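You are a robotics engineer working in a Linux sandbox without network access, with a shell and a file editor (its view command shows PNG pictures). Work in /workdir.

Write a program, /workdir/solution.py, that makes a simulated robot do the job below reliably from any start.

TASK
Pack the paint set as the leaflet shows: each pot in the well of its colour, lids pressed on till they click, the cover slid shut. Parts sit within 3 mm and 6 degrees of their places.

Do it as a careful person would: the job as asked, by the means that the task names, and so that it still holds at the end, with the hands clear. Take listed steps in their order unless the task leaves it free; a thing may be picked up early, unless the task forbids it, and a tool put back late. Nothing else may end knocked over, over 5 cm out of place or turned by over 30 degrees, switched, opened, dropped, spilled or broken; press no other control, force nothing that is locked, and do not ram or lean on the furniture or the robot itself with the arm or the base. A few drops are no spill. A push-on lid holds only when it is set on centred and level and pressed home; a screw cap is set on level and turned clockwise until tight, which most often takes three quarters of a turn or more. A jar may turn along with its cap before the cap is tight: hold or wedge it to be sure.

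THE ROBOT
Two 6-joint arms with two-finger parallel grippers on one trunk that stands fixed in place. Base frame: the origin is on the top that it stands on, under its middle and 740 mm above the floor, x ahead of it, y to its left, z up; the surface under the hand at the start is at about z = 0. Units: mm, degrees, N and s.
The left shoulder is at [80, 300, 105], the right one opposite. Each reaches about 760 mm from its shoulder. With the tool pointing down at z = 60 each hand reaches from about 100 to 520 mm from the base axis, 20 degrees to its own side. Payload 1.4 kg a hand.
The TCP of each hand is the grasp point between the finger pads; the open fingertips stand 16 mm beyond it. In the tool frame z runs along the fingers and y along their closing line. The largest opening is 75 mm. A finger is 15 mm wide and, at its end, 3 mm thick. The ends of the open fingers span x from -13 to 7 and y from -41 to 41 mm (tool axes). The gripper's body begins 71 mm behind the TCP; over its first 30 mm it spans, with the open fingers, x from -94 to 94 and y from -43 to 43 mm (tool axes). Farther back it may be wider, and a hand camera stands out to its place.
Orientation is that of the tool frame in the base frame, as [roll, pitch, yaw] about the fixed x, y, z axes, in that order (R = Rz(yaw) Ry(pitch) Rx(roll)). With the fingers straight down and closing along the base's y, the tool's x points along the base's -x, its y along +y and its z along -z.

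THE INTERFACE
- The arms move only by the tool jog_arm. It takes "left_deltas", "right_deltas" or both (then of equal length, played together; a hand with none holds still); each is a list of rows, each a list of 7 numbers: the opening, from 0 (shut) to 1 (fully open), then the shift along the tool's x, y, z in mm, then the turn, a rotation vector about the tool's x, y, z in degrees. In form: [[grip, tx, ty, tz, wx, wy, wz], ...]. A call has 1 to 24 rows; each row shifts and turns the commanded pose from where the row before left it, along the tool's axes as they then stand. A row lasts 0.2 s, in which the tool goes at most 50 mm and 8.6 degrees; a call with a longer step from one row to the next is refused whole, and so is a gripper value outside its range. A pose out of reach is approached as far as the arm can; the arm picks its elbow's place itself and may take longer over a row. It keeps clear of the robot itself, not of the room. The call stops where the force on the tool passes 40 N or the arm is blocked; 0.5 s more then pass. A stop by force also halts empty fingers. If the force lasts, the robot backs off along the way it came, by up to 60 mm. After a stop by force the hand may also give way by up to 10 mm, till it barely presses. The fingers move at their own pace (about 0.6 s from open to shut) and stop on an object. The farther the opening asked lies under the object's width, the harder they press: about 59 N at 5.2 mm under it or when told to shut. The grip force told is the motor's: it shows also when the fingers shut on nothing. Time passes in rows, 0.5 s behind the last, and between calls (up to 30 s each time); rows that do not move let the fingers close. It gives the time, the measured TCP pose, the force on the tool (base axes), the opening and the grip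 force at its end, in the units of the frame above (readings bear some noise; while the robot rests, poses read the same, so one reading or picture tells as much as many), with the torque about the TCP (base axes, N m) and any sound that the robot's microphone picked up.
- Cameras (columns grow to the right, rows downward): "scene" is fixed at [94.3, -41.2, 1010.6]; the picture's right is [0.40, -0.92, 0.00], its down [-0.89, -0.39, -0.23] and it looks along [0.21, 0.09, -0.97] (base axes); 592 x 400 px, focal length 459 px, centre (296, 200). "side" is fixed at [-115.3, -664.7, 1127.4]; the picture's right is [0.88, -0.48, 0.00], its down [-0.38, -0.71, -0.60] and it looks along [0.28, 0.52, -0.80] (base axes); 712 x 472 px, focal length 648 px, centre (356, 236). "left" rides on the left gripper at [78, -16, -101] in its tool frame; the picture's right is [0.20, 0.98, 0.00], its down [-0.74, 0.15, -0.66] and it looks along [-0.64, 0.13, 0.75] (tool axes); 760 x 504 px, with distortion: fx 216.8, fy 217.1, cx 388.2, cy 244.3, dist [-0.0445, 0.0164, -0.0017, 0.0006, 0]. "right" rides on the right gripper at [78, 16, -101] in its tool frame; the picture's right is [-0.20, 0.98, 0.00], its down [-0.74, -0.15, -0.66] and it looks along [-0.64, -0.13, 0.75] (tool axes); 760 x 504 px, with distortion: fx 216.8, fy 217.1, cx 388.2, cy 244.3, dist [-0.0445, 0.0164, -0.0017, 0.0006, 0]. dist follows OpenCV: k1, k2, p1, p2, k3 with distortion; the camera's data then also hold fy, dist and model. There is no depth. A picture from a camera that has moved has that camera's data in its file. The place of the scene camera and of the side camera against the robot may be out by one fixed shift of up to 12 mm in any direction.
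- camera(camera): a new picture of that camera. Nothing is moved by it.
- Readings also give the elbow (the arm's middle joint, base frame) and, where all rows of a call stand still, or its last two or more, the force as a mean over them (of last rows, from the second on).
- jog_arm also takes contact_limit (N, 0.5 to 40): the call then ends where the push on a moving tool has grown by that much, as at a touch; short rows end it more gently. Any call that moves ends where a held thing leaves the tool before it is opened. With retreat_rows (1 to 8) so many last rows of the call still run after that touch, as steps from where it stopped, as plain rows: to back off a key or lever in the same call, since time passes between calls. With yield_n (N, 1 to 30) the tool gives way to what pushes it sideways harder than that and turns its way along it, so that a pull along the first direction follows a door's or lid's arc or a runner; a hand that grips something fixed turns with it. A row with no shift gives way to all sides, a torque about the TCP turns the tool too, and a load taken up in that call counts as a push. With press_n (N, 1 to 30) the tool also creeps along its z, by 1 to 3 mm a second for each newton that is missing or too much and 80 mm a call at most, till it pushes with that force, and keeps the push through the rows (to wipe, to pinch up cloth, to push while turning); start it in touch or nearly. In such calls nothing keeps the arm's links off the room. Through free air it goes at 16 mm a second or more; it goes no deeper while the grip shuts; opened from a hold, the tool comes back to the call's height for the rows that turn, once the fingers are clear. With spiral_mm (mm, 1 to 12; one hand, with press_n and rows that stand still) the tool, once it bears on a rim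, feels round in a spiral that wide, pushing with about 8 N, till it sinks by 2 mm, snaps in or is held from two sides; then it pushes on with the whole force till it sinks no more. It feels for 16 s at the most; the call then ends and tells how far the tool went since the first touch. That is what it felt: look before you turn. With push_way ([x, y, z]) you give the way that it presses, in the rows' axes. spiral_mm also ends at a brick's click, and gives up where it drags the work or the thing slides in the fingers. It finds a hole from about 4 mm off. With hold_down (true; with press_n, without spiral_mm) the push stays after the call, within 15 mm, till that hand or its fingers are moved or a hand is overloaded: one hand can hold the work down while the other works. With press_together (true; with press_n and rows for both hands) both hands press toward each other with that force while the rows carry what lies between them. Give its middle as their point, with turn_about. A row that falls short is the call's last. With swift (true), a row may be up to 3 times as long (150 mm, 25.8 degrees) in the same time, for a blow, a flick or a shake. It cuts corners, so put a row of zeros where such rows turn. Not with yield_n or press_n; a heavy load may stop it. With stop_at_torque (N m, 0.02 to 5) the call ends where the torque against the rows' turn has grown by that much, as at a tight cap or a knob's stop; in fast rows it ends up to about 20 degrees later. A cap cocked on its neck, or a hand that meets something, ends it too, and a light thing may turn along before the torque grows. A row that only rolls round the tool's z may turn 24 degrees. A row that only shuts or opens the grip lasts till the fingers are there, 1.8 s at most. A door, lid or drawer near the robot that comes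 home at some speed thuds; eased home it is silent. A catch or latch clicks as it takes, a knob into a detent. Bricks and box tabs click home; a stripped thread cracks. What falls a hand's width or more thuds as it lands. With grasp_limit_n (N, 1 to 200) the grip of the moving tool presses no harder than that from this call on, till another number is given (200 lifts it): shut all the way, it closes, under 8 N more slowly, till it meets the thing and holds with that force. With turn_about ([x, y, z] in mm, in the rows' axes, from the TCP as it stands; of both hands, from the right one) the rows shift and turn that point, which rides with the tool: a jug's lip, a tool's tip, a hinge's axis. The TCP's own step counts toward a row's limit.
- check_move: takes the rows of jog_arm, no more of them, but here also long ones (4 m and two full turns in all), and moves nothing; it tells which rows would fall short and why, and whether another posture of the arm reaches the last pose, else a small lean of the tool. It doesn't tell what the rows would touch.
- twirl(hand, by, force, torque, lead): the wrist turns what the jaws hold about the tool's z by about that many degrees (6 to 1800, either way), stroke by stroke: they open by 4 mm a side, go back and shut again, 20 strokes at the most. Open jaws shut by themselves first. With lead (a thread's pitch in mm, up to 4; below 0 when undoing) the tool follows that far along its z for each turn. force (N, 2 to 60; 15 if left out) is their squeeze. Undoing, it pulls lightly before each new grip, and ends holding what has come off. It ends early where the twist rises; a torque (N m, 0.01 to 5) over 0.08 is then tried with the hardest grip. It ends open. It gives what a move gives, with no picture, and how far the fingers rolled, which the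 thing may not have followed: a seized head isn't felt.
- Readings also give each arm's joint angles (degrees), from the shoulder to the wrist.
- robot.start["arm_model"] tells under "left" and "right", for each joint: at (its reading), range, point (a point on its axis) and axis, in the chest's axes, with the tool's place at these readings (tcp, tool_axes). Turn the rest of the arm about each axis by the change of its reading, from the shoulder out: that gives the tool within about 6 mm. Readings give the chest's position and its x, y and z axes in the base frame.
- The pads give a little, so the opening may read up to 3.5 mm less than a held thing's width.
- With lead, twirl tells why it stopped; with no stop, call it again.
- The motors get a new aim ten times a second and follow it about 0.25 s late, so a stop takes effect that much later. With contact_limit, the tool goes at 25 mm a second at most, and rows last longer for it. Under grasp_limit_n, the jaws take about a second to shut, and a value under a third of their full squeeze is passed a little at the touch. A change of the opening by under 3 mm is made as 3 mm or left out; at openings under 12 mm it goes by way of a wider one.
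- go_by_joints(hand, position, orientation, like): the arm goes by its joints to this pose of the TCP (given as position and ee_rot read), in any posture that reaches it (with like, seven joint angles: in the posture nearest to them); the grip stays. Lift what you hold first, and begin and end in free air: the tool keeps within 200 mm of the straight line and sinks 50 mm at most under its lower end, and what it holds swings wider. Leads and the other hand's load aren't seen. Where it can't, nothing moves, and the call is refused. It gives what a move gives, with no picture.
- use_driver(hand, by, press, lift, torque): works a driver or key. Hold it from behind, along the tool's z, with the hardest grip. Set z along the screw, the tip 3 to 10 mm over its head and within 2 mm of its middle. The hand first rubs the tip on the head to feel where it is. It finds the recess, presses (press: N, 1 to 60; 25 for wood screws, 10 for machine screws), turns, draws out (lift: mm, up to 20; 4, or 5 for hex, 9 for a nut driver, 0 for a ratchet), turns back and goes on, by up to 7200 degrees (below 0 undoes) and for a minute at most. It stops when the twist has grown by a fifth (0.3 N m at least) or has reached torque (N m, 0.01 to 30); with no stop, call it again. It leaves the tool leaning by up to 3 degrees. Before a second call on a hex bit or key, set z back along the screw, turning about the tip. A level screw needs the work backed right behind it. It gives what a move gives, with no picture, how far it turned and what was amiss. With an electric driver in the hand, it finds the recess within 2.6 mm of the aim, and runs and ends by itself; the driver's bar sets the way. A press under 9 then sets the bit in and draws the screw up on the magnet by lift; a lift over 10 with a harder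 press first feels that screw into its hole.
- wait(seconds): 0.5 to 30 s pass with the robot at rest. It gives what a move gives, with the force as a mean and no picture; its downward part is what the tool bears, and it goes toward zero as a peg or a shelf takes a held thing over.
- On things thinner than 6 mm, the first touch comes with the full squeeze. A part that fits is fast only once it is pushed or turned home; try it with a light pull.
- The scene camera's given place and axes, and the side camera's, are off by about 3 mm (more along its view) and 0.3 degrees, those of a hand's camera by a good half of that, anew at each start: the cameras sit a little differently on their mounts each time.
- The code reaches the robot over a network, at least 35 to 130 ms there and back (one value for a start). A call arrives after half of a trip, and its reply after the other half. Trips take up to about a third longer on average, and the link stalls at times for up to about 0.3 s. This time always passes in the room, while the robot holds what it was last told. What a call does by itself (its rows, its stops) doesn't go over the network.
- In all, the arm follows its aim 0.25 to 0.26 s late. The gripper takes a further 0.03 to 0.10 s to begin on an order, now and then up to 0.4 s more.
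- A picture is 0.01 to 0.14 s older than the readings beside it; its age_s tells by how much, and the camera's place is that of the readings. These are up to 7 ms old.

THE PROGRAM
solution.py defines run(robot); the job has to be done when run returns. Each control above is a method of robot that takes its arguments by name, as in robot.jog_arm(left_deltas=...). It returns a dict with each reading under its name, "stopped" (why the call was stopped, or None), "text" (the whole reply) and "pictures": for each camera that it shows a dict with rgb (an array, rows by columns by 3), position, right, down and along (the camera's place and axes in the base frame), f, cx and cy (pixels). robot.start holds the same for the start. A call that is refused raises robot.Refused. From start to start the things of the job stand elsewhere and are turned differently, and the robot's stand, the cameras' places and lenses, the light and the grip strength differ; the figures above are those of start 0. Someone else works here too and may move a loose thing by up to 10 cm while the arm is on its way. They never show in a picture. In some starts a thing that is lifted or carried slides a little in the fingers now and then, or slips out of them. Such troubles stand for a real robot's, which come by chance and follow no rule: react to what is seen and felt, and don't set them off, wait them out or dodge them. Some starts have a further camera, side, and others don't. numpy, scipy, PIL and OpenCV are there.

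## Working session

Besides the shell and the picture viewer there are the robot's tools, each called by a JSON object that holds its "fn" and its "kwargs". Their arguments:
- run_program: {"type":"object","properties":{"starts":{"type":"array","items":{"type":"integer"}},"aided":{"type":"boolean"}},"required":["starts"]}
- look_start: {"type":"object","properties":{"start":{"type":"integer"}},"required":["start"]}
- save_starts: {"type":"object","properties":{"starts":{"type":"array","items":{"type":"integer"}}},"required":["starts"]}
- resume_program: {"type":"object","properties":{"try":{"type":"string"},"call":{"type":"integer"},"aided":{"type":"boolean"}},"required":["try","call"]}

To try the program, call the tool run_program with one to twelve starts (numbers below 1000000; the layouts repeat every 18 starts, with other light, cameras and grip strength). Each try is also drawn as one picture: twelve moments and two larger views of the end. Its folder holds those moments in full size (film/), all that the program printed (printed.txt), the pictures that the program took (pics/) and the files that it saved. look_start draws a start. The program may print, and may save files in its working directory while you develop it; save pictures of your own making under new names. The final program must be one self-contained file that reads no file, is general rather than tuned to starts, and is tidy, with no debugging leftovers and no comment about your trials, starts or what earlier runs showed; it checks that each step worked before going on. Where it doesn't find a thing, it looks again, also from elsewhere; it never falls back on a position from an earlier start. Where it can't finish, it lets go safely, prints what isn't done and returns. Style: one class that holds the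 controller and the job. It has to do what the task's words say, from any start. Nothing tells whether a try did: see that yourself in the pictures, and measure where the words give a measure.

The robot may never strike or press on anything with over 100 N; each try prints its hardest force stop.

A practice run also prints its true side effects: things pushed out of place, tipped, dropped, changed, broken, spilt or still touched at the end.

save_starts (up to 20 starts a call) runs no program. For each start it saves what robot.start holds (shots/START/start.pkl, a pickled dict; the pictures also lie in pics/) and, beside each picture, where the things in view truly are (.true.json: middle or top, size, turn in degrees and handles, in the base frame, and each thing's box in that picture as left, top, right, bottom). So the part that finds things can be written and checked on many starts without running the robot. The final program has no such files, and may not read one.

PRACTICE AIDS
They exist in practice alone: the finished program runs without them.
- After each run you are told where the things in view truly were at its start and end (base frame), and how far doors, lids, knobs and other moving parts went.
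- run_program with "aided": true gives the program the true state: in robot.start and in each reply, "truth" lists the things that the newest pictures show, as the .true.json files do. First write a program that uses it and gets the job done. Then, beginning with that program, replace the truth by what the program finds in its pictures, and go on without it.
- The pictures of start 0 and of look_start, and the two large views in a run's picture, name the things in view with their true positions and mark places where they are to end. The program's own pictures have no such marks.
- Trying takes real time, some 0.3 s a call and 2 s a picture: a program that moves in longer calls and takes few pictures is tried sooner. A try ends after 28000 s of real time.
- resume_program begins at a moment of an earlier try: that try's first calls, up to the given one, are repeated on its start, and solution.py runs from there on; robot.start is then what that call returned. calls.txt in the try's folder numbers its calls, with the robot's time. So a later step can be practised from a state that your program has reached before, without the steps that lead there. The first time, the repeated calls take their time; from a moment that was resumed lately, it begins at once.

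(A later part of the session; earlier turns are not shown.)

```bash
cd /workdir && cat src/p4_robot.py
```

```text
# ---------------------------------------------------------------- the job

FRICTION = np.array([0.25, 0.8, 0.65, 0.5, 0.45, 0.5])  # degrees by which each joint trails its command
USUAL_OFFSETS, OFFSET_SPREAD = np.array([0, -0.9, 0.7, 0, 0, 0]), np.array([1.0, 0.4, 0.5, 3.0, 1.0, 3.0])
FULL_WIDTH = 75.0
CRUISE = 66.0  # height of a load's underside on the way
SLIDE = 168.0  # how far out of its home the cover is laid on the case
PALM = box((-62, 12), (-62, 62), (-95, -55), DARK)
SMALL = ("pot", "lid", "brush")
LEANS = (0, 6, 12, 18, 24, 30, 38)


def thing_of(name, kind, shape, home, grips, squeeze):
    """A thing of the job; a grip is a point, a heading and the width between the fingers."""
    holds = np.array([hold_at(*grip[:4], lean) for grip in grips for lean in LEANS])
    return Record(name=name, kind=kind, shape=shape, home=home, holds=holds, leans=np.tile(LEANS, len(grips)),
                  widths=np.repeat([grip[4] for grip in grips], len(LEANS)), squeeze=squeeze,
                  pose=None, holder=None, seat=None)


def paint_set():
    """The parts in the leaflet's order, each with its home in the case."""
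    long = divider_shape(87.6, [(x, 3.6) for x in SLOT_X], WOOD)
    short = divider_shape(57.55, [(BRUSH_Y, 7.5)], ORANGE)
    parts = [thing_of("long divider", "divider", long, at(0, SLOT_Y, FLOOR), [(-12, 0, 17, 0, 4), (12, 0, 17, 180, 4)], 200)]
    parts += [thing_of(f"short divider {k + 1}", "divider", short, at(x, 0, FLOOR, 90),
                       [(4, 0, 17, 0, 4), (8, 0, 17, 180, 4)], 200) for k, x in enumerate(SLOT_X)]
    parts += [thing_of(f"{name} pot", "pot", pot_shape(colour), at(x, WELL_Y, WELL_FLOOR), [(0, 0, 23, 0, 30)], 30)
              for x, (name, colour) in zip(WELL_X, PAINTS.items())]
    parts += [thing_of("brush", "brush", brush_shape(), at(0, BRUSH_Y, 23), [(-20, 0, 8, 0, 12), (-21.5, 0, 8, 180, 12)], 30)]
    parts += [thing_of(f"lid of the {name} pot", "lid", lid_shape(), at(x, WELL_Y, WELL_FLOOR + 25), [(0, 0, 8.5, 0, 32)], 40)
              for x, name in zip(WELL_X, PAINTS)]
    parts += [thing_of("cover", "cover", cover_shape(), at(2, 0, SHELF), [(0, 0, 13, 180, 40), (0, 0, 13, 90, 12)], 200)]
    return parts


class Packer:
    """Controller of the two arms and the packing job."""

    def __init__(self, robot):
        self.robot, self.reply = robot, robot.start
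        self.arms = [Record(name=name, links=arm_links(robot.start, name), command=read_pose(robot.start, name),
                            offsets=np.zeros(6), mount=np.eye(4), width=FULL_WIDTH, load=None, in_hand=None,
                            calibrated=False)
                     for name in ("left", "right")]
        self.parts = paint_set()
        self.case = thing_of("case", "case", case_shape(), None, [(0, s * 61.5, 41, h, 7) for s in (-1, 1) for h in (0, 180)]
                             + [(-91.5, 0, 41, h, 7) for h in (-90, 90)], 200)
        self.rack = thing_of("rack", "rack", rack_shape(), None, [], 0)
        for k, divider in enumerate(self.parts[:4]):
            divider.holder, divider.seat = self.rack, at(0, -35 * k, 3)
        self.fixtures, self.sightings = [], []

    # ------------------------------------------------------------ moving

    def read_angles(self, arm):
        return joint_angles(arm.links, read_pose(self.reply, arm.name))

    def angles(self, arm):
        read = self.read_angles(arm)
        return read + arm.offsets + sag(read)

    def tool(self, arm):
        return tool_pose(arm.links, self.angles(arm))

    def opening(self, arm):
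        return self.reply[arm.name + "_grip_width"]

    def drive(self, arm, path, **options):
        """Sends joint angles, a row for each; tells whether the arm went all the way unhindered."""
        before, rows = arm.command, []
        path = np.asarray(path) - arm.offsets
        for pose in tool_pose(arm.links, path - sag(path)):
            step = six_of(inv(before) @ pose)
            count = int(max(np.linalg.norm(step[:3]) / 48, np.linalg.norm(step[3:]) / 8.3)) + 1
            marks = before @ motion(np.outer(np.arange(count + 1) / count, step))
            rows += [[arm.width / FULL_WIDTH, *six] for six in six_of(inv(marks[:-1]) @ marks[1:]).tolist()]
            before = pose
        arm.command = before
        for first in range(0, len(rows), 24):
            self.reply = self.robot.jog_arm(**{arm.name + "_deltas": rows[first:first + 24]}, **options)
            if self.reply["stopped"] or "out of reach" in self.reply["text"]:
                arm.command = read_pose(self.reply, arm.name)
                return False
        return True

    def follow(self, arm, poses):
        """Takes the tool through poses, with each joint's command led by its friction."""
        path = joint_angles(arm.links, np.asarray(poses))
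        if not (room(arm.links, path - arm.offsets) > 0).all():
            raise RuntimeError("a place is out of reach")
        steps = np.diff(np.vstack([self.angles(arm), path]), axis=0)
        return self.drive(arm, path + FRICTION * np.clip(steps / 0.02, -1, 1))

    def glide(self, arm, *goals, pace=15.0):
        """Goes straight from one tool pose to the next, about pace mm a row."""
        start, poses = self.tool(arm), []
        for goal in goals:
            step = six_of(inv(start) @ goal)
            count = int(max(np.linalg.norm(step[:3]) / pace, np.linalg.norm(step[3:]) / (0.35 * pace))) + 2
            poses += list(start @ motion(np.outer(np.sin(np.arange(1, count + 1) / count * np.pi / 2), step)))
            start = goal
        return self.follow(arm, poses)

    def travel(self, arm, goal):
        """Goes to a tool pose by a way that clears everything on the table."""
        start, solids = self.tool(arm), self.obstacles()
        balls = hand_balls(arm.width if arm.load is None else self.opening(arm))
        if arm.load is not None:
            points = apply(arm.in_hand, arm.load.shape.edges[::6, :3])
            balls = np.vstack([balls, np.column_stack([points, np.full(len(points), 2.0)])])
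        best = (-np.inf, None)
        for height, dip in ((0, 0), (15, 0), (0, 50), (25, 50), (0, 120), (25, 120), (50, 200), (0, 300), (90, 300)):
            poses = arc(arm.links, start, goal, np.linspace(0, 1, 41), height, dip)
            free = (clearance(apply(poses, balls[:, :3]), solids, 60) - balls[:, 3]).min(1)
            spare = room(arm.links, joint_angles(arm.links, poses))
            value = min(free.min() - min(10, free[0] - 1, free[-1] - 1), 10 * (spare.min() - min(4, spare[0], spare[-1])))
            best = max(best, (value, poses), key=lambda entry: entry[0])
            if value >= 0:
                break
        if best[0] < -6:
            raise RuntimeError("no free way leads there")
        steps = six_of(inv(best[1][:-1]) @ best[1][1:])
        count = int(max(np.linalg.norm(steps[:, :3], axis=1).sum() / 26, np.linalg.norm(steps[:, 3:], axis=1).sum() / 5.2)) + 2
        marks = np.interp((1 - np.cos(np.arange(1, count + 1) / count * np.pi)) / 2, (0, 1), (0, 40))
        whole = np.minimum(marks.astype(int), 39)
        if not self.follow(arm, best[1][whole] @ motion(steps[whole] * (marks - whole)[:, None])):
            raise RuntimeError(f"the {arm.name} arm was stopped on its way")

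    def set_fingers(self, arm, width, **options):
        arm.width = width
        self.reply = self.robot.jog_arm(**{arm.name + "_deltas": [[width / FULL_WIDTH] + [0.0] * 6]}, **options)

    def park(self, arm):
        """Draws an idle arm in over its own side of the table."""
        goal = hold_at(arm.links.base[0] + 170, arm.links.base[1], 150, 0, 25)
        if gap(self.tool(arm), goal) > 30:
            self.travel(arm, goal)

    # ------------------------------------------------------------ what stands where

    def place_of(self, thing):
        return thing.holder.pose @ thing.seat if thing.holder else thing.pose

    def shape(self, thing):
        """A thing's shape with all that it holds."""
        return joined(thing.shape, [(part.shape, part.seat) for part in self.parts if part.holder is thing])

    def obstacles(self, *ignored):
        """Solids of the fixtures and of the things on the table."""
        ignored += tuple(arm.load for arm in self.arms)
        things = [t for t in [self.case, self.rack] + self.parts if self.place_of(t) is not None
                  and not any(other is t or other and other is t.holder for other in ignored)]
        return self.fixtures + [s for t in things for s in moved(self.place_of(t), t.shape.solids)]

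    # ------------------------------------------------------------ looking

    def look(self, arm):
        picture = self.robot.camera(camera=arm.name)["pictures"][arm.name]
        tool, lens = self.tool(arm), inv(read_pose(self.reply, arm.name)) @ camera_pose(picture)
        view = view_of(picture, tool @ arm.mount @ lens, moved(tool, finger_shape(self.opening(arm)).solids + [PALM]))
        view.tool, view.arm, view.angles = tool, arm, self.read_angles(arm)
        view.load = [] if arm.load is None else moved(tool @ arm.in_hand, arm.load.shape.solids)
        return view

    def spot(self, view, thing, error):
        """Measures a thing that stands within about error mm of where it is believed; None if it is not seen there."""
        shape, slant = self.shape(thing), 0.7 if view.arm.calibrated else 3.0
        spread = spread_of(error, error, min(error, 6 * slant), slant, slant, 0.3 * error * bool(shape.period))
        if thing.kind in SMALL:
            thing.pose, spread[2, 2] = levelled(thing.pose), 0.8 ** 2
        blockers = view.load + [s for s in self.obstacles(thing) if s.colour != OTHER]
        start = fit_colours(view, shape, thing.pose, spread, blockers)[0] if error > 4 else None
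        fit = fit_edges(view, shape, thing.pose, spread, blockers, start)
        if fit.count < (150 if thing is self.case else 30) or fit.share < (0.68 if thing is self.case else 0.55):
            return None
        thing.pose = fit.pose
        if thing.kind in ("case", "cover", "rack") and np.trace(fit.spread[3:, 3:]) < 0.1:
            self.sightings.append(Record(arm=self.arms.index(view.arm), thing=thing.name, angles=view.angles,
                                         seen=inv(view.tool) @ fit.pose))
        return fit

    def seek(self, view, thing, error):
        """Measures a thing, and searches round its place if it has been moved."""
        if self.spot(view, thing, error):
            return True
        before = thing.pose
        near = lambda points: np.linalg.norm(points[:, :2] - before[:2, 3], axis=1) < 140
        for score, thing.pose in find(view, self.shape(thing), near, 3):
            if score > 0.6 and self.spot(view, thing, 8):
                return True
        thing.pose = before
        return False

    def calibrate_camera(self, arm):
        """Finds where the hand's camera truly sits from how it sees the fingers."""
        pose, spread = np.eye(4), spread_of(1.6, 1.6, 2.0, 0.05, 0.05, 0.05)
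        for width in (50.0, FULL_WIDTH):
            self.set_fingers(arm, width)
            picture = self.robot.camera(camera=arm.name)["pictures"][arm.name]
            view = view_of(picture, inv(read_pose(self.reply, arm.name)) @ camera_pose(picture))
            fit = fit_edges(view, finger_shape(self.opening(arm)), pose, spread)
            pose, spread = fit.pose, fit.spread
        arm.mount = inv(pose)

    def calibrate_joints(self):
        """Finds the joints' offsets from all sightings: things stand level on the table and seldom move."""
        sightings = sorted(self.sightings, key=lambda s: s.thing)
        owner, seen = np.array([s.arm for s in sightings]), np.array([s.seen for s in sightings])
        angles = np.array([s.angles + sag(s.angles) for s in sightings])
        same = np.array([a.thing == b.thing for a, b in zip(sightings, sightings[1:])], bool)

        def misfit(offsets):
            tools = [tool_pose(arm.links, angles + part) for arm, part in zip(self.arms, offsets.reshape(2, 6))]
            poses = np.where(owner[:, None, None], tools[1], tools[0]) @ seen
            steps = six_of(inv(poses[:-1]) @ poses[1:])[same][:, [0, 1, 5]] / (1.5, 1.5, 0.35)
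            level = np.column_stack([poses[:, 2, 3], np.degrees(poses[:, :2, 2]) / 0.3])
            return np.concatenate([steps.ravel(), level.ravel(), ((offsets.reshape(2, 6) - USUAL_OFFSETS) / OFFSET_SPREAD).ravel()])

        offsets = np.concatenate([arm.offsets for arm in self.arms])
        for loss in ("soft_l1", "cauchy"):
            offsets = least_squares(misfit, offsets, loss=loss, f_scale=1.5).x
        for arm, part in zip(self.arms, offsets.reshape(2, 6)):
            arm.offsets = part

    def calibrate(self, arm):
        """Looks at the case from several postures to learn how the arm's readings are off."""
        self.calibrate_camera(arm)
        found = 0
        for short, heading, lean, height in ((230, 0, 30, 150), (110, 45, 15, 130), (20, 85, 10, 115), (0, 0, 30, 130),
                                             (20, -85, 10, 115), (110, -45, 15, 130), (70, 0, 0, 115)):
            distance = np.linalg.norm(self.case.pose[:2, 3] - arm.links.base)
            radius = np.clip(distance - short, 150, 350 + 3 * lean)
            goal = at(*arm.links.base, 0, bearing(arm.links, self.case.pose)) @ hold_at(radius, 0, height, heading, lean)
            if self.merits(arm, goal[None], FULL_WIDTH + 30, self.obstacles(), 0)[0] > 0:
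                self.travel(arm, goal)
                self.case.pose = levelled(self.case.pose)
                found += self.seek(self.look(arm), self.case, 14)
        if found < 3:
            raise RuntimeError(f"the {arm.name} hand's camera does not find the case")
        self.calibrate_joints()
        arm.calibrated = True
        last = self.sightings[-1]
        self.case.pose = levelled(tool_pose(arm.links, last.angles + arm.offsets + sag(last.angles)) @ last.seen)

    # ------------------------------------------------------------ planning

    def merits(self, arm, tools, width, solids, lift):
        """How comfortably an arm takes tool poses, lifts from them and clears solids: up to 1, below 0 if it cannot."""
        spare = np.minimum(*[room(arm.links, joint_angles(arm.links, raised(tools, z))) for z in (0, lift)])
        merit = np.clip((spare - 5) / 15, -1, 1)
        balls, fit = hand_balls(width), merit > 0
        if solids and fit.any():
            free = (clearance(apply(tools[fit], balls[:, :3]), solids, 55) - balls[:, 3] * np.where(balls[:, 3] > 15, 1.2, 1)).min(-1)
            merit[fit] = np.minimum(merit[fit], np.clip((free - 0.5) / 4, -1, 1))
        return merit

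    def stances(self, thing, pose, yaws):
        """The poses of a thing that look alike, given the turns that a round one may take."""
        turns = {0: yaws, 180: (0, 180), 360: (0,)}[thing.shape.period]
        return pose @ turn(2, np.array(turns, float))

    def plan(self, thing):
        """Chooses the arm, the hold and the thing's stance at both ends."""
        source = self.place_of(thing)
        sources = self.stances(thing, levelled(source, source[2, 3]), np.arange(0, 360, 15))
        homes = self.stances(thing, thing.home, (0, 180, 15, -15, 165, 195))
        best = (0, None)
        for arm in self.arms:
            take = self.merits(arm, sources[:, None] @ thing.holds, thing.widths.max() + 16, self.obstacles(thing), CRUISE)
            put = np.min([self.merits(arm, (self.case.pose @ at(x) @ homes)[:, None] @ thing.holds, thing.widths.max() + 7, self.obstacles(thing), CRUISE - thing.home[2, 3])
                          for x in ((0, SLIDE) if thing.kind == "cover" else (0,))], 0)
            twist = np.abs(wrap(yaw_of(sources[:, None] @ thing.holds @ DOWN) - bearing(arm.links, source)))
            take = np.where(take > 0, take * (1 - twist / 900), take)
            value = np.minimum(take.max(0), put.max(0)) * (1 - np.abs(thing.leans - 8) / 120)
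            k = value.argmax()
            plan = Record(arm=arm, hold=thing.holds[k], width=thing.widths[k], source=sources[take[:, k].argmax()], home=homes[put[:, k].argmax()])
            best = max(best, (value[k], plan), key=lambda entry: entry[0])
        if best[1] is None:
            raise RuntimeError(f"no arm can bring the {thing.name} to its place")
        return best[1]

    # ------------------------------------------------------------ handling

    def pick(self, plan, thing):
        arm, hold = plan.arm, plan.hold
        if thing.holder:
            thing.seat = thing.seat @ turn(2, 180 * round(yaw_of(inv(self.place_of(thing)) @ plan.source) / 180))
        thing.pose, arm.width = plan.source, plan.width + 22
        self.travel(arm, raised(plan.source @ hold, CRUISE))
        if not self.seek(self.look(arm), thing.holder or thing, 10):
            raise RuntimeError(f"the {thing.name} is not where it was")
        self.glide(arm, raised(self.place_of(thing) @ hold, 12))
        if not self.spot(self.look(arm), thing.holder or thing, 2.5):
            raise RuntimeError(f"the {thing.name} is not seen from close by")
        self.glide(arm, self.place_of(thing) @ hold, pace=6)
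        offset = inv(self.tool(arm)) @ self.place_of(thing) @ hold
        self.set_fingers(arm, 0, grasp_limit_n=thing.squeeze)
        if not plan.width - 4 < self.opening(arm) < plan.width + 3:
            raise RuntimeError(f"the fingers missed the {thing.name}")
        thing.holder = None
        arm.load = thing
        arm.in_hand = arm.taken = motion(six_of(offset) * (1, 0, 1, 0, 1, 0)) @ inv(hold)
        self.glide(arm, raised(self.tool(arm), 12), raised(self.tool(arm), CRUISE), pace=18)
        self.watch_load(self.look(arm))

    def watch_load(self, view, blockers=()):
        """Measures how the load sits in the fingers."""
        arm = view.arm
        firm, slid = [fit_edges(view, arm.load.shape, view.tool @ arm.taken,
                                spread_at(arm.taken, spread_of(shift, 0.4, shift, 0.3, swing, 0.25)), blockers)
                      for shift, swing in ((0.6, 0.25), (3.0, 4.0))]
        fit = slid if slid.score > firm.score + 12 else firm
        arm.in_hand = inv(view.tool) @ fit.pose
        if fit is slid:
            arm.taken = arm.in_hand
        view.load = moved(fit.pose, arm.load.shape.solids)
        return fit

    def watch(self, arm, error=3):
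        """Measures the load and the case in one picture, and gives the load's pose in the case."""
        view = self.look(arm)
        if not self.seek(view, self.case, error):
            raise RuntimeError("the case is not seen")
        self.watch_load(view, moved(self.case.pose, self.shape(self.case).solids))
        return self.load_in_case(arm)

    def load_in_case(self, arm):
        return inv(self.case.pose) @ self.tool(arm) @ arm.in_hand

    def aim(self, arm, place):
        """The tool pose that has the load at a pose in the case."""
        return self.case.pose @ place @ inv(arm.in_hand)

    def wiggle(self, arm, place, along, across, twist):
        """Feels round a pose in the case; the soft arm turns these sizes into light pushes."""
        phase, size = np.arange(1, 25) * np.pi / 3, np.interp(np.arange(24), (0, 3, 20, 23), (0.5, 1, 1, 0))
        ways = at(along * size * np.cos(phase), across * size * np.sin(phase), 0, twist * size * np.sin(1.25 * phase + 1))
        self.follow(arm, self.aim(arm, place @ ways))

    def relax(self, arm):
        """Takes the push off the arm by commanding it to where it is."""
        self.drive(arm, [self.angles(arm)])

    def release(self, arm, height):
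        self.relax(arm)
        self.set_fingers(arm, max(12, self.opening(arm) + 8))
        arm.load = None
        self.glide(arm, raised(self.tool(arm), height))
```

```bash
cd /workdir && cat w/dev2.py w/exp10.py w/exp12.py w/mk.sh w/ed.py w/show.py; ls runs w
```

```text
import pickle,traceback,time,zlib,base64
np.set_printoptions(suppress=True,precision=1,linewidth=200)
LOG=[];MOVES=[];STATES={};CUR=Record(n=0,view=None)
_fit_edges=fit_edges
def fit_edges(view,shape,pose,spread,blockers=(),start=None):
    f=_fit_edges(view,shape,pose,spread,blockers,start)
    LOG.append(dict(n=CUR.n,pose=view.pose,tool=getattr(view,'tool',None),w=getattr(view,'w',None),shape=shape,prior=pose,spread=spread,blockers=blockers,start=start,fit=f))
    return f
class Tap:
    def __init__(s,r): s.r=r; s.start=r.start; s.Refused=r.Refused
    def __getattr__(s,k):
        def f(**kw):
            CUR.n+=1; r=getattr(s.r,k)(**kw)
            if r.get('stopped') or 'out of reach' in r['text'] or r.get('heard'):
                print('  !!',CUR.n,k,r.get('stopped'),r.get('heard'),[l for l in r['text'].split('\n') if 'out of reach' in l])
            return r
        return f
class Dev(Packer):
    def drive(s,arm,path,**o):
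        r=Packer.drive(s,arm,path,**o); MOVES.append(dict(n=CUR.n,h=arm.name,cmd=arm.command,ok=r,o=o,r={k:v for k,v in s.reply.items() if k not in('pictures','truth')})); return r
    def mark(s,tag):
        d={k:v for k,v in s.__dict__.items() if k!='robot'}; d['reply']={k:v for k,v in s.reply.items() if k not in('pictures','truth')}
        STATES[CUR.n]=zlib.compress(pickle.dumps(d)); print('# mark',CUR.n,tag)
    def look(s,arm):
        v=Packer.look(s,arm); v.w=s.opening(arm); return v
    def spot(s,view,thing,error):
        b=thing.pose; f=Packer.spot(s,view,thing,error); g=LOG[-1]['fit']
        if f is None or thing is not s.case or np.abs(six_of(inv(b)@g.pose)).max()>3: print(f'  {CUR.n} spot',thing.name,'OK' if f else 'FAIL',g.count,round(g.share,2),six_of(inv(b)@g.pose),'z',g.pose[2,3].round(1))
        return f
    def watch_load(s,view,blockers=()):
        b=view.arm.taken; f=Packer.watch_load(s,view,blockers); s.lastload=(f.count,round(float(f.share),2),six_of(inv(b)@view.arm.in_hand),'slid %.0f'%(LOG[-1]['fit'].score-LOG[-2]['fit'].score),six_of(inv(view.tool@b)@LOG[-1]['fit'].pose))
        if not len(blockers): print(f'  {CUR.n} load',*s.lastload,'w',s.opening(view.arm))
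        return f
    def watch(s,arm,*a):
        p=Packer.watch(s,arm,*a); print(f'  {CUR.n} watch',six_of(inv(s.home)@p),'| load',*s.lastload); return p
    def true_survey(s):
        T={}
        for t in s.robot.start['truth']: T.setdefault(t['name'],[]).append(at(*t['centre'][:2],t['foot_top_z'][0],t['yaw']))
        s.case.pose=T['paint case'][0]; P=s.parts; s.rack.pose=levelled(T['long divider'][0])
        v=view_of(s.robot.start['pictures']['scene'],camera_pose(s.robot.start['pictures']['scene'])); v2=view_of(s.robot.start['pictures']['side'],camera_pose(s.robot.start['pictures']['side']))
        from scipy.optimize import linear_sum_assignment
        g=grid(np.arange(-18,19,3),np.arange(-18,19,3),[25])
        M=np.array([[sum((labels_at(w,apply(q,g))==p.shape.colour).sum() for w in(v,v2)) for q in T['paint pot']] for p in P[4:8]])
        for i,j in zip(*linear_sum_assignment(-M)): P[4+i].pose=T['paint pot'][j]
        P[8].pose=T['chunky brush'][0]; P[13].pose=T['sliding cover'][0]
        for p,q in zip(P[9:13],T['pot lid']): p.pose=q
        s.fixtures=moved(at(5),[drum(50,0,70,OTHER),drum(24,0,900,OTHER)])
def run(robot):
    t0=time.time()
    if 'STATE' in globals():
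        s=Dev.__new__(Dev); s.__dict__.update(pickle.loads(zlib.decompress(base64.b64decode(STATE[1])))); s.robot=Tap(robot); CUR.n=STATE[0]; s.resumed=True
    else: s=Dev(Tap(robot)); s.resumed=False
    try: main(s)
    except Exception: traceback.print_exc()
    finally:
        pickle.dump(dict(log=LOG,moves=MOVES,states=STATES,sightings=s.sightings,arms=[(a.offsets,a.mount) for a in s.arms]),open('log.pkl','wb')); print('real',time.time()-t0)
def main(s):
    if not s.resumed:
        s.true_survey()
        for arm in s.arms:
            s.calibrate(arm); print(arm.name,arm.offsets,arm.mount[:3,3]); s.park(arm)
    else:
        for a,b in zip(s.parts,paint_set()): a.__dict__.update({k:v for k,v in b.__dict__.items() if k not in('pose','holder','seat')})
    for thing in s.parts[:13]:
        if thing.holder is s.case: continue
        s.mark(thing.name)
        try: plan=s.plan(thing)
        except RuntimeError as e: print(e); continue
        arm=plan.arm; home=s.home=plan.home
        print('==',thing.name,arm.name,'lean',tilt_of(plan.hold@DOWN).round(),'home yaw',yaw_of(home).round())
        for o in s.arms:
            if o is not arm: s.park(o)
        s.pick(plan,thing)
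        z=home[2,3]; up=lambda h,yaw=0: raised(home@turn(2,yaw),h-z)
        F=lambda: (s.reply[arm.name+'_force'],six_of(inv(home)@s.load_in_case(arm)))
        if thing.kind=='divider':
            tw=14 if thing is s.parts[0] else 20
            tw=max((tw,-tw),key=lambda t:room(arm.links,joint_angles(arm.links,s.aim(arm,up(CRUISE,t)))))
            s.travel(arm,s.aim(arm,up(CRUISE,tw))); s.watch(arm,6)
            s.glide(arm,s.aim(arm,up(57,tw)),s.aim(arm,up(37,tw)),s.aim(arm,up(37)),pace=10); s.watch(arm)
            s.glide(arm,s.aim(arm,up(33)),s.aim(arm,up(23)),pace=4); print('  read',*F())
            for a in (4,6,9):
                if s.load_in_case(arm)[2,3]<25.5: break
                s.wiggle(arm,up(22),0,a,.3*a); print('   wig',a,*F())
            s.glide(arm,s.aim(arm,up(z-4)),pace=5); print('  home',*F())
            if s.load_in_case(arm)[2,3]>z+1: s.wiggle(arm,up(z-4),3,3,0); print('   wig',*F())
            p=s.watch(arm)
            if p[2,3]>z+3: raise RuntimeError('stuck')
        else:
            touch={'pot':10,'brush':21,'lid':39}[thing.kind]
            s.travel(arm,s.aim(arm,up(CRUISE))); s.watch(arm,6)
            s.glide(arm,s.aim(arm,up(touch+6))); s.watch(arm); s.mark('above')
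            s.glide(arm,s.aim(arm,up(z-3)),pace=4); print('  read',*F()); p=s.watch(arm)
            if thing.kind!='brush' and p[2,3]>z+1.5: s.wiggle(arm,up(z-3),4,4,0); p=s.watch(arm)
            if thing.kind=='lid':
                for d in(12,24,36,48):
                    s.glide(arm,s.aim(arm,up(z-d)),pace=20); print('  press',d,*F())
                    if 'click' in s.reply['text']: break
                s.watch(arm)
        s.release(arm,CRUISE-z)
        v=s.look(arm); thing.holder,thing.seat=s.case,home; s.spot(v,s.case,4); thing.holder=None
        f=fit_edges(v,thing.shape,s.case.pose@home,spread_of(2,2,2,2,2,1),moved(s.case.pose,s.shape(s.case).solids)); print('  RESULT',f.count,round(f.share,2),six_of(inv(s.case.pose@home)@f.pose))
        thing.holder=s.case
    s.mark('end')
def main(s):
    for a,b in zip(s.parts,paint_set()):
        a.__dict__.update({k:v for k,v in b.__dict__.items() if k not in('pose','holder','seat')})
        if a.holder is s.case: a.seat[2,3]=a.home[2,3]
    for k,thing in enumerate(s.parts[9:]):
        if thing.holder is s.case: continue
        s.mark(thing.name)
        try: plan=s.plan(thing)
        except RuntimeError as e: print(e); continue
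        arm=plan.arm; home=s.home=plan.home
        print('==',thing.name,arm.name,'lean',tilt_of(plan.hold@DOWN).round(),'home yaw',yaw_of(home).round(),plan.width)
        for o in s.arms:
            if o is not arm: s.park(o)
        s.pick(plan,thing)
        z=home[2,3]; up=lambda h,yaw=0: raised(home@turn(2,yaw),h-z)
        F=lambda: (s.reply[arm.name+'_force'],six_of(inv(home)@s.load_in_case(arm)))
        if thing.kind=='lid':
            d=at(*[(0,0),(2,0),(0,2.5),(-3,0)][k])
            s.travel(arm,s.aim(arm,up(CRUISE))); s.watch(arm,6)
            s.glide(arm,s.aim(arm,up(42))); s.watch(arm)
            s.glide(arm,s.aim(arm,up(z-3)@d),pace=4); print('  read',*F()); p=s.watch(arm)
            for a in(4,7):
                if s.load_in_case(arm)[2,3]>z+3.5: s.wiggle(arm,up(z-2),a,a,0); print('  wig',a,*F())
            for d in(12,18,24,36,48):
                s.glide(arm,s.aim(arm,up(z-d)),pace=20); print('  press',d,*F())
                if s.reply.get('heard'): break
            s.release(arm,CRUISE-z)
            v=s.look(arm); thing.holder,thing.seat=s.case,home; s.spot(v,s.case,4); thing.holder=None
            f=fit_edges(v,thing.shape,s.case.pose@home,spread_of(2,2,2,2,2,1),moved(s.case.pose,s.shape(s.case).solids)); print('  RESULT',f.count,round(f.share,2),six_of(inv(s.case.pose@home)@f.pose))
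            thing.holder=s.case
        else:
            out=lambda x,h,dip=0: at(x+2,0,SHELF+h)@turn(1,-dip)@inv(at(2,0,SHELF))@home
            F=lambda: (s.reply[arm.name+'_force'],six_of(s.load_in_case(arm)@inv(home)@at(2,0,SHELF))-(2,0,SHELF,0,0,0))
            s.home=at(2,0,SHELF)@turn(2,yaw_of(home))
            s.travel(arm,s.aim(arm,out(SLIDE,22))); s.watch(arm,6)
            s.glide(arm,s.aim(arm,out(SLIDE,9,1))); s.watch(arm); s.mark('cover above')
            s.glide(arm,s.aim(arm,out(SLIDE,0,1)),pace=4); print('  read',*F()); s.watch(arm); print('  seen',*F())
            for x,h,dip in((145,.4,.5),(110,.4,0),(60,.4,0),(20,.4,0),(0,.4,0),(-8,.4,0)):
                b=s.case.pose; s.glide(arm,s.aim(arm,out(x,h,dip)),pace=6); print('  read',x,*F()); s.watch(arm,8); print('  seen',*F(),'case',six_of(inv(b)@s.case.pose))
            s.release(arm,40)
    s.mark('end')
#!/bin/sh
# mk.sh exp.py [run call]
cd /workdir; cat src/p[0-9]*.py w/dev2.py w/$1 > solution.py
if [ -n "$2" ]; then python - "$2" "$3" >> solution.py <<'P'
import sys,glob,pickle,base64
r=glob.glob('/workdir/runs/'+sys.argv[1]+'*')[0]; n=int(sys.argv[2])
print('STATE=(%d,%r)'%(n,base64.b64encode(pickle.load(open(r+'/log.pkl','rb'))['states'][n])))
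P
fi
python -c "import ast;ast.parse(open('/workdir/solution.py').read())"
def sub(f,*pairs):
    f='/workdir/'+f; s=open(f).read()
    for a,b in zip(pairs[::2],pairs[1::2]):
        assert s.count(a)==1,(s.count(a),a); s=s.replace(a,b)
    open(f,'w').write(s)
def between(f,a,b,new):
    f='/workdir/'+f; s=open(f).read(); i=s.index(a); j=s.index(b,i) if b else len(s)
    open(f,'w').write(s[:i]+new+s[j:])
from lib import *
# usage: show.py run n1,n2,.. [scale] [box]
def picof(run,n):
    ns=[int(l.split()[0]) for l in open(run+'/calls.txt') if l.strip().endswith('camera')]
    fs=sorted([f for f in glob.glob(run+'/pics/*.png') if '/000_' not in f],key=lambda f:int(f.split('/')[-1].split('_')[0]))
    return pic(fs[ns.index(n)-len(ns)][:-4])
def getview(run,e):
    p=picof(run,e['n'])
    hand=moved(e['tool'],finger_shape(e['w']).solids+[box((-62,12),(-62,62),(-95,-55))]) if e['tool'] is not None else ()
    return view_of(p,e['pose'],hand),p
def rundir(r): return glob.glob(f'/workdir/runs/{r}*')[0] if '_' not in r else f'/workdir/runs/{r}'
if __name__=='__main__':
    run=rundir(sys.argv[1]); L=pickle.load(open(run+'/log.pkl','rb'))['log']; ims=[]
    s=float(sys.argv[3]) if len(sys.argv)>3 else 1.5; box_=eval(sys.argv[4]) if len(sys.argv)>4 else (170,0,590,340)
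    for n in map(int,sys.argv[2].split(',')):
        es=[e for e in L if e['n']==n]
        if not es:
            p=picof(run,n); im=overlay(view_of(p,camera_pose(p)),[],s,box_,rgb=p['rgb'],gamma=.8)
        else:
            v,p=getview(run,es[0]); im=overlay(v,[(e['shape'],e['fit'].pose,e['blockers']) for e in es],s,box_,rgb=p['rgb'],gamma=.8)
        cv2.putText(im,str(n),(4,16),0,.6,(0,255,0),2); ims.append(im)
    montage(ims,'m.png',max(1,min(len(ims),int(1900/ims[0].shape[1]))),1,False)
runs:
002_start7
003_start0
004_start11
004_start16
004_start7
004_start8
005_start12
006_start15
006_start3
006_start5
006_start9
007_start0
008_start0
009_start0
010_start0
011_start0
012_start0
013_start0
014_start18
014_start19
014_start22
015_start0

w:
D7.pkl
a5.py
a6.py
a7.py
a8.py
b1.py
b2.py
b3.py
b4.py
b5.py
c1.py
common.py
dev.py
dev2.py
ed.py
exp10.py
exp11.py
exp12.py
exp2.py
exp3.py
exp4.py
exp5.py
exp6.py
exp7.py
exp8.py
exp9.py
f1.py
f1.txt
f10.py
f2.py
f3.py
f4.py
f5.py
f6.py
f7.py
f8.py
f9.py
fit.py
g1.py
g2.py
h0.png
h1.png
h10.png
h7.png
k1.py
kin.pkl
kin.py
lib.py
m1.png
m1.py
m2.py
mk.sh
pf.py
pf2.py
r.png
sc0.png
sc1.png
sc2.png
show.py
t1.py
tab.py
v1.py
views.pkl
views2.pkl
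views3.pkl
```

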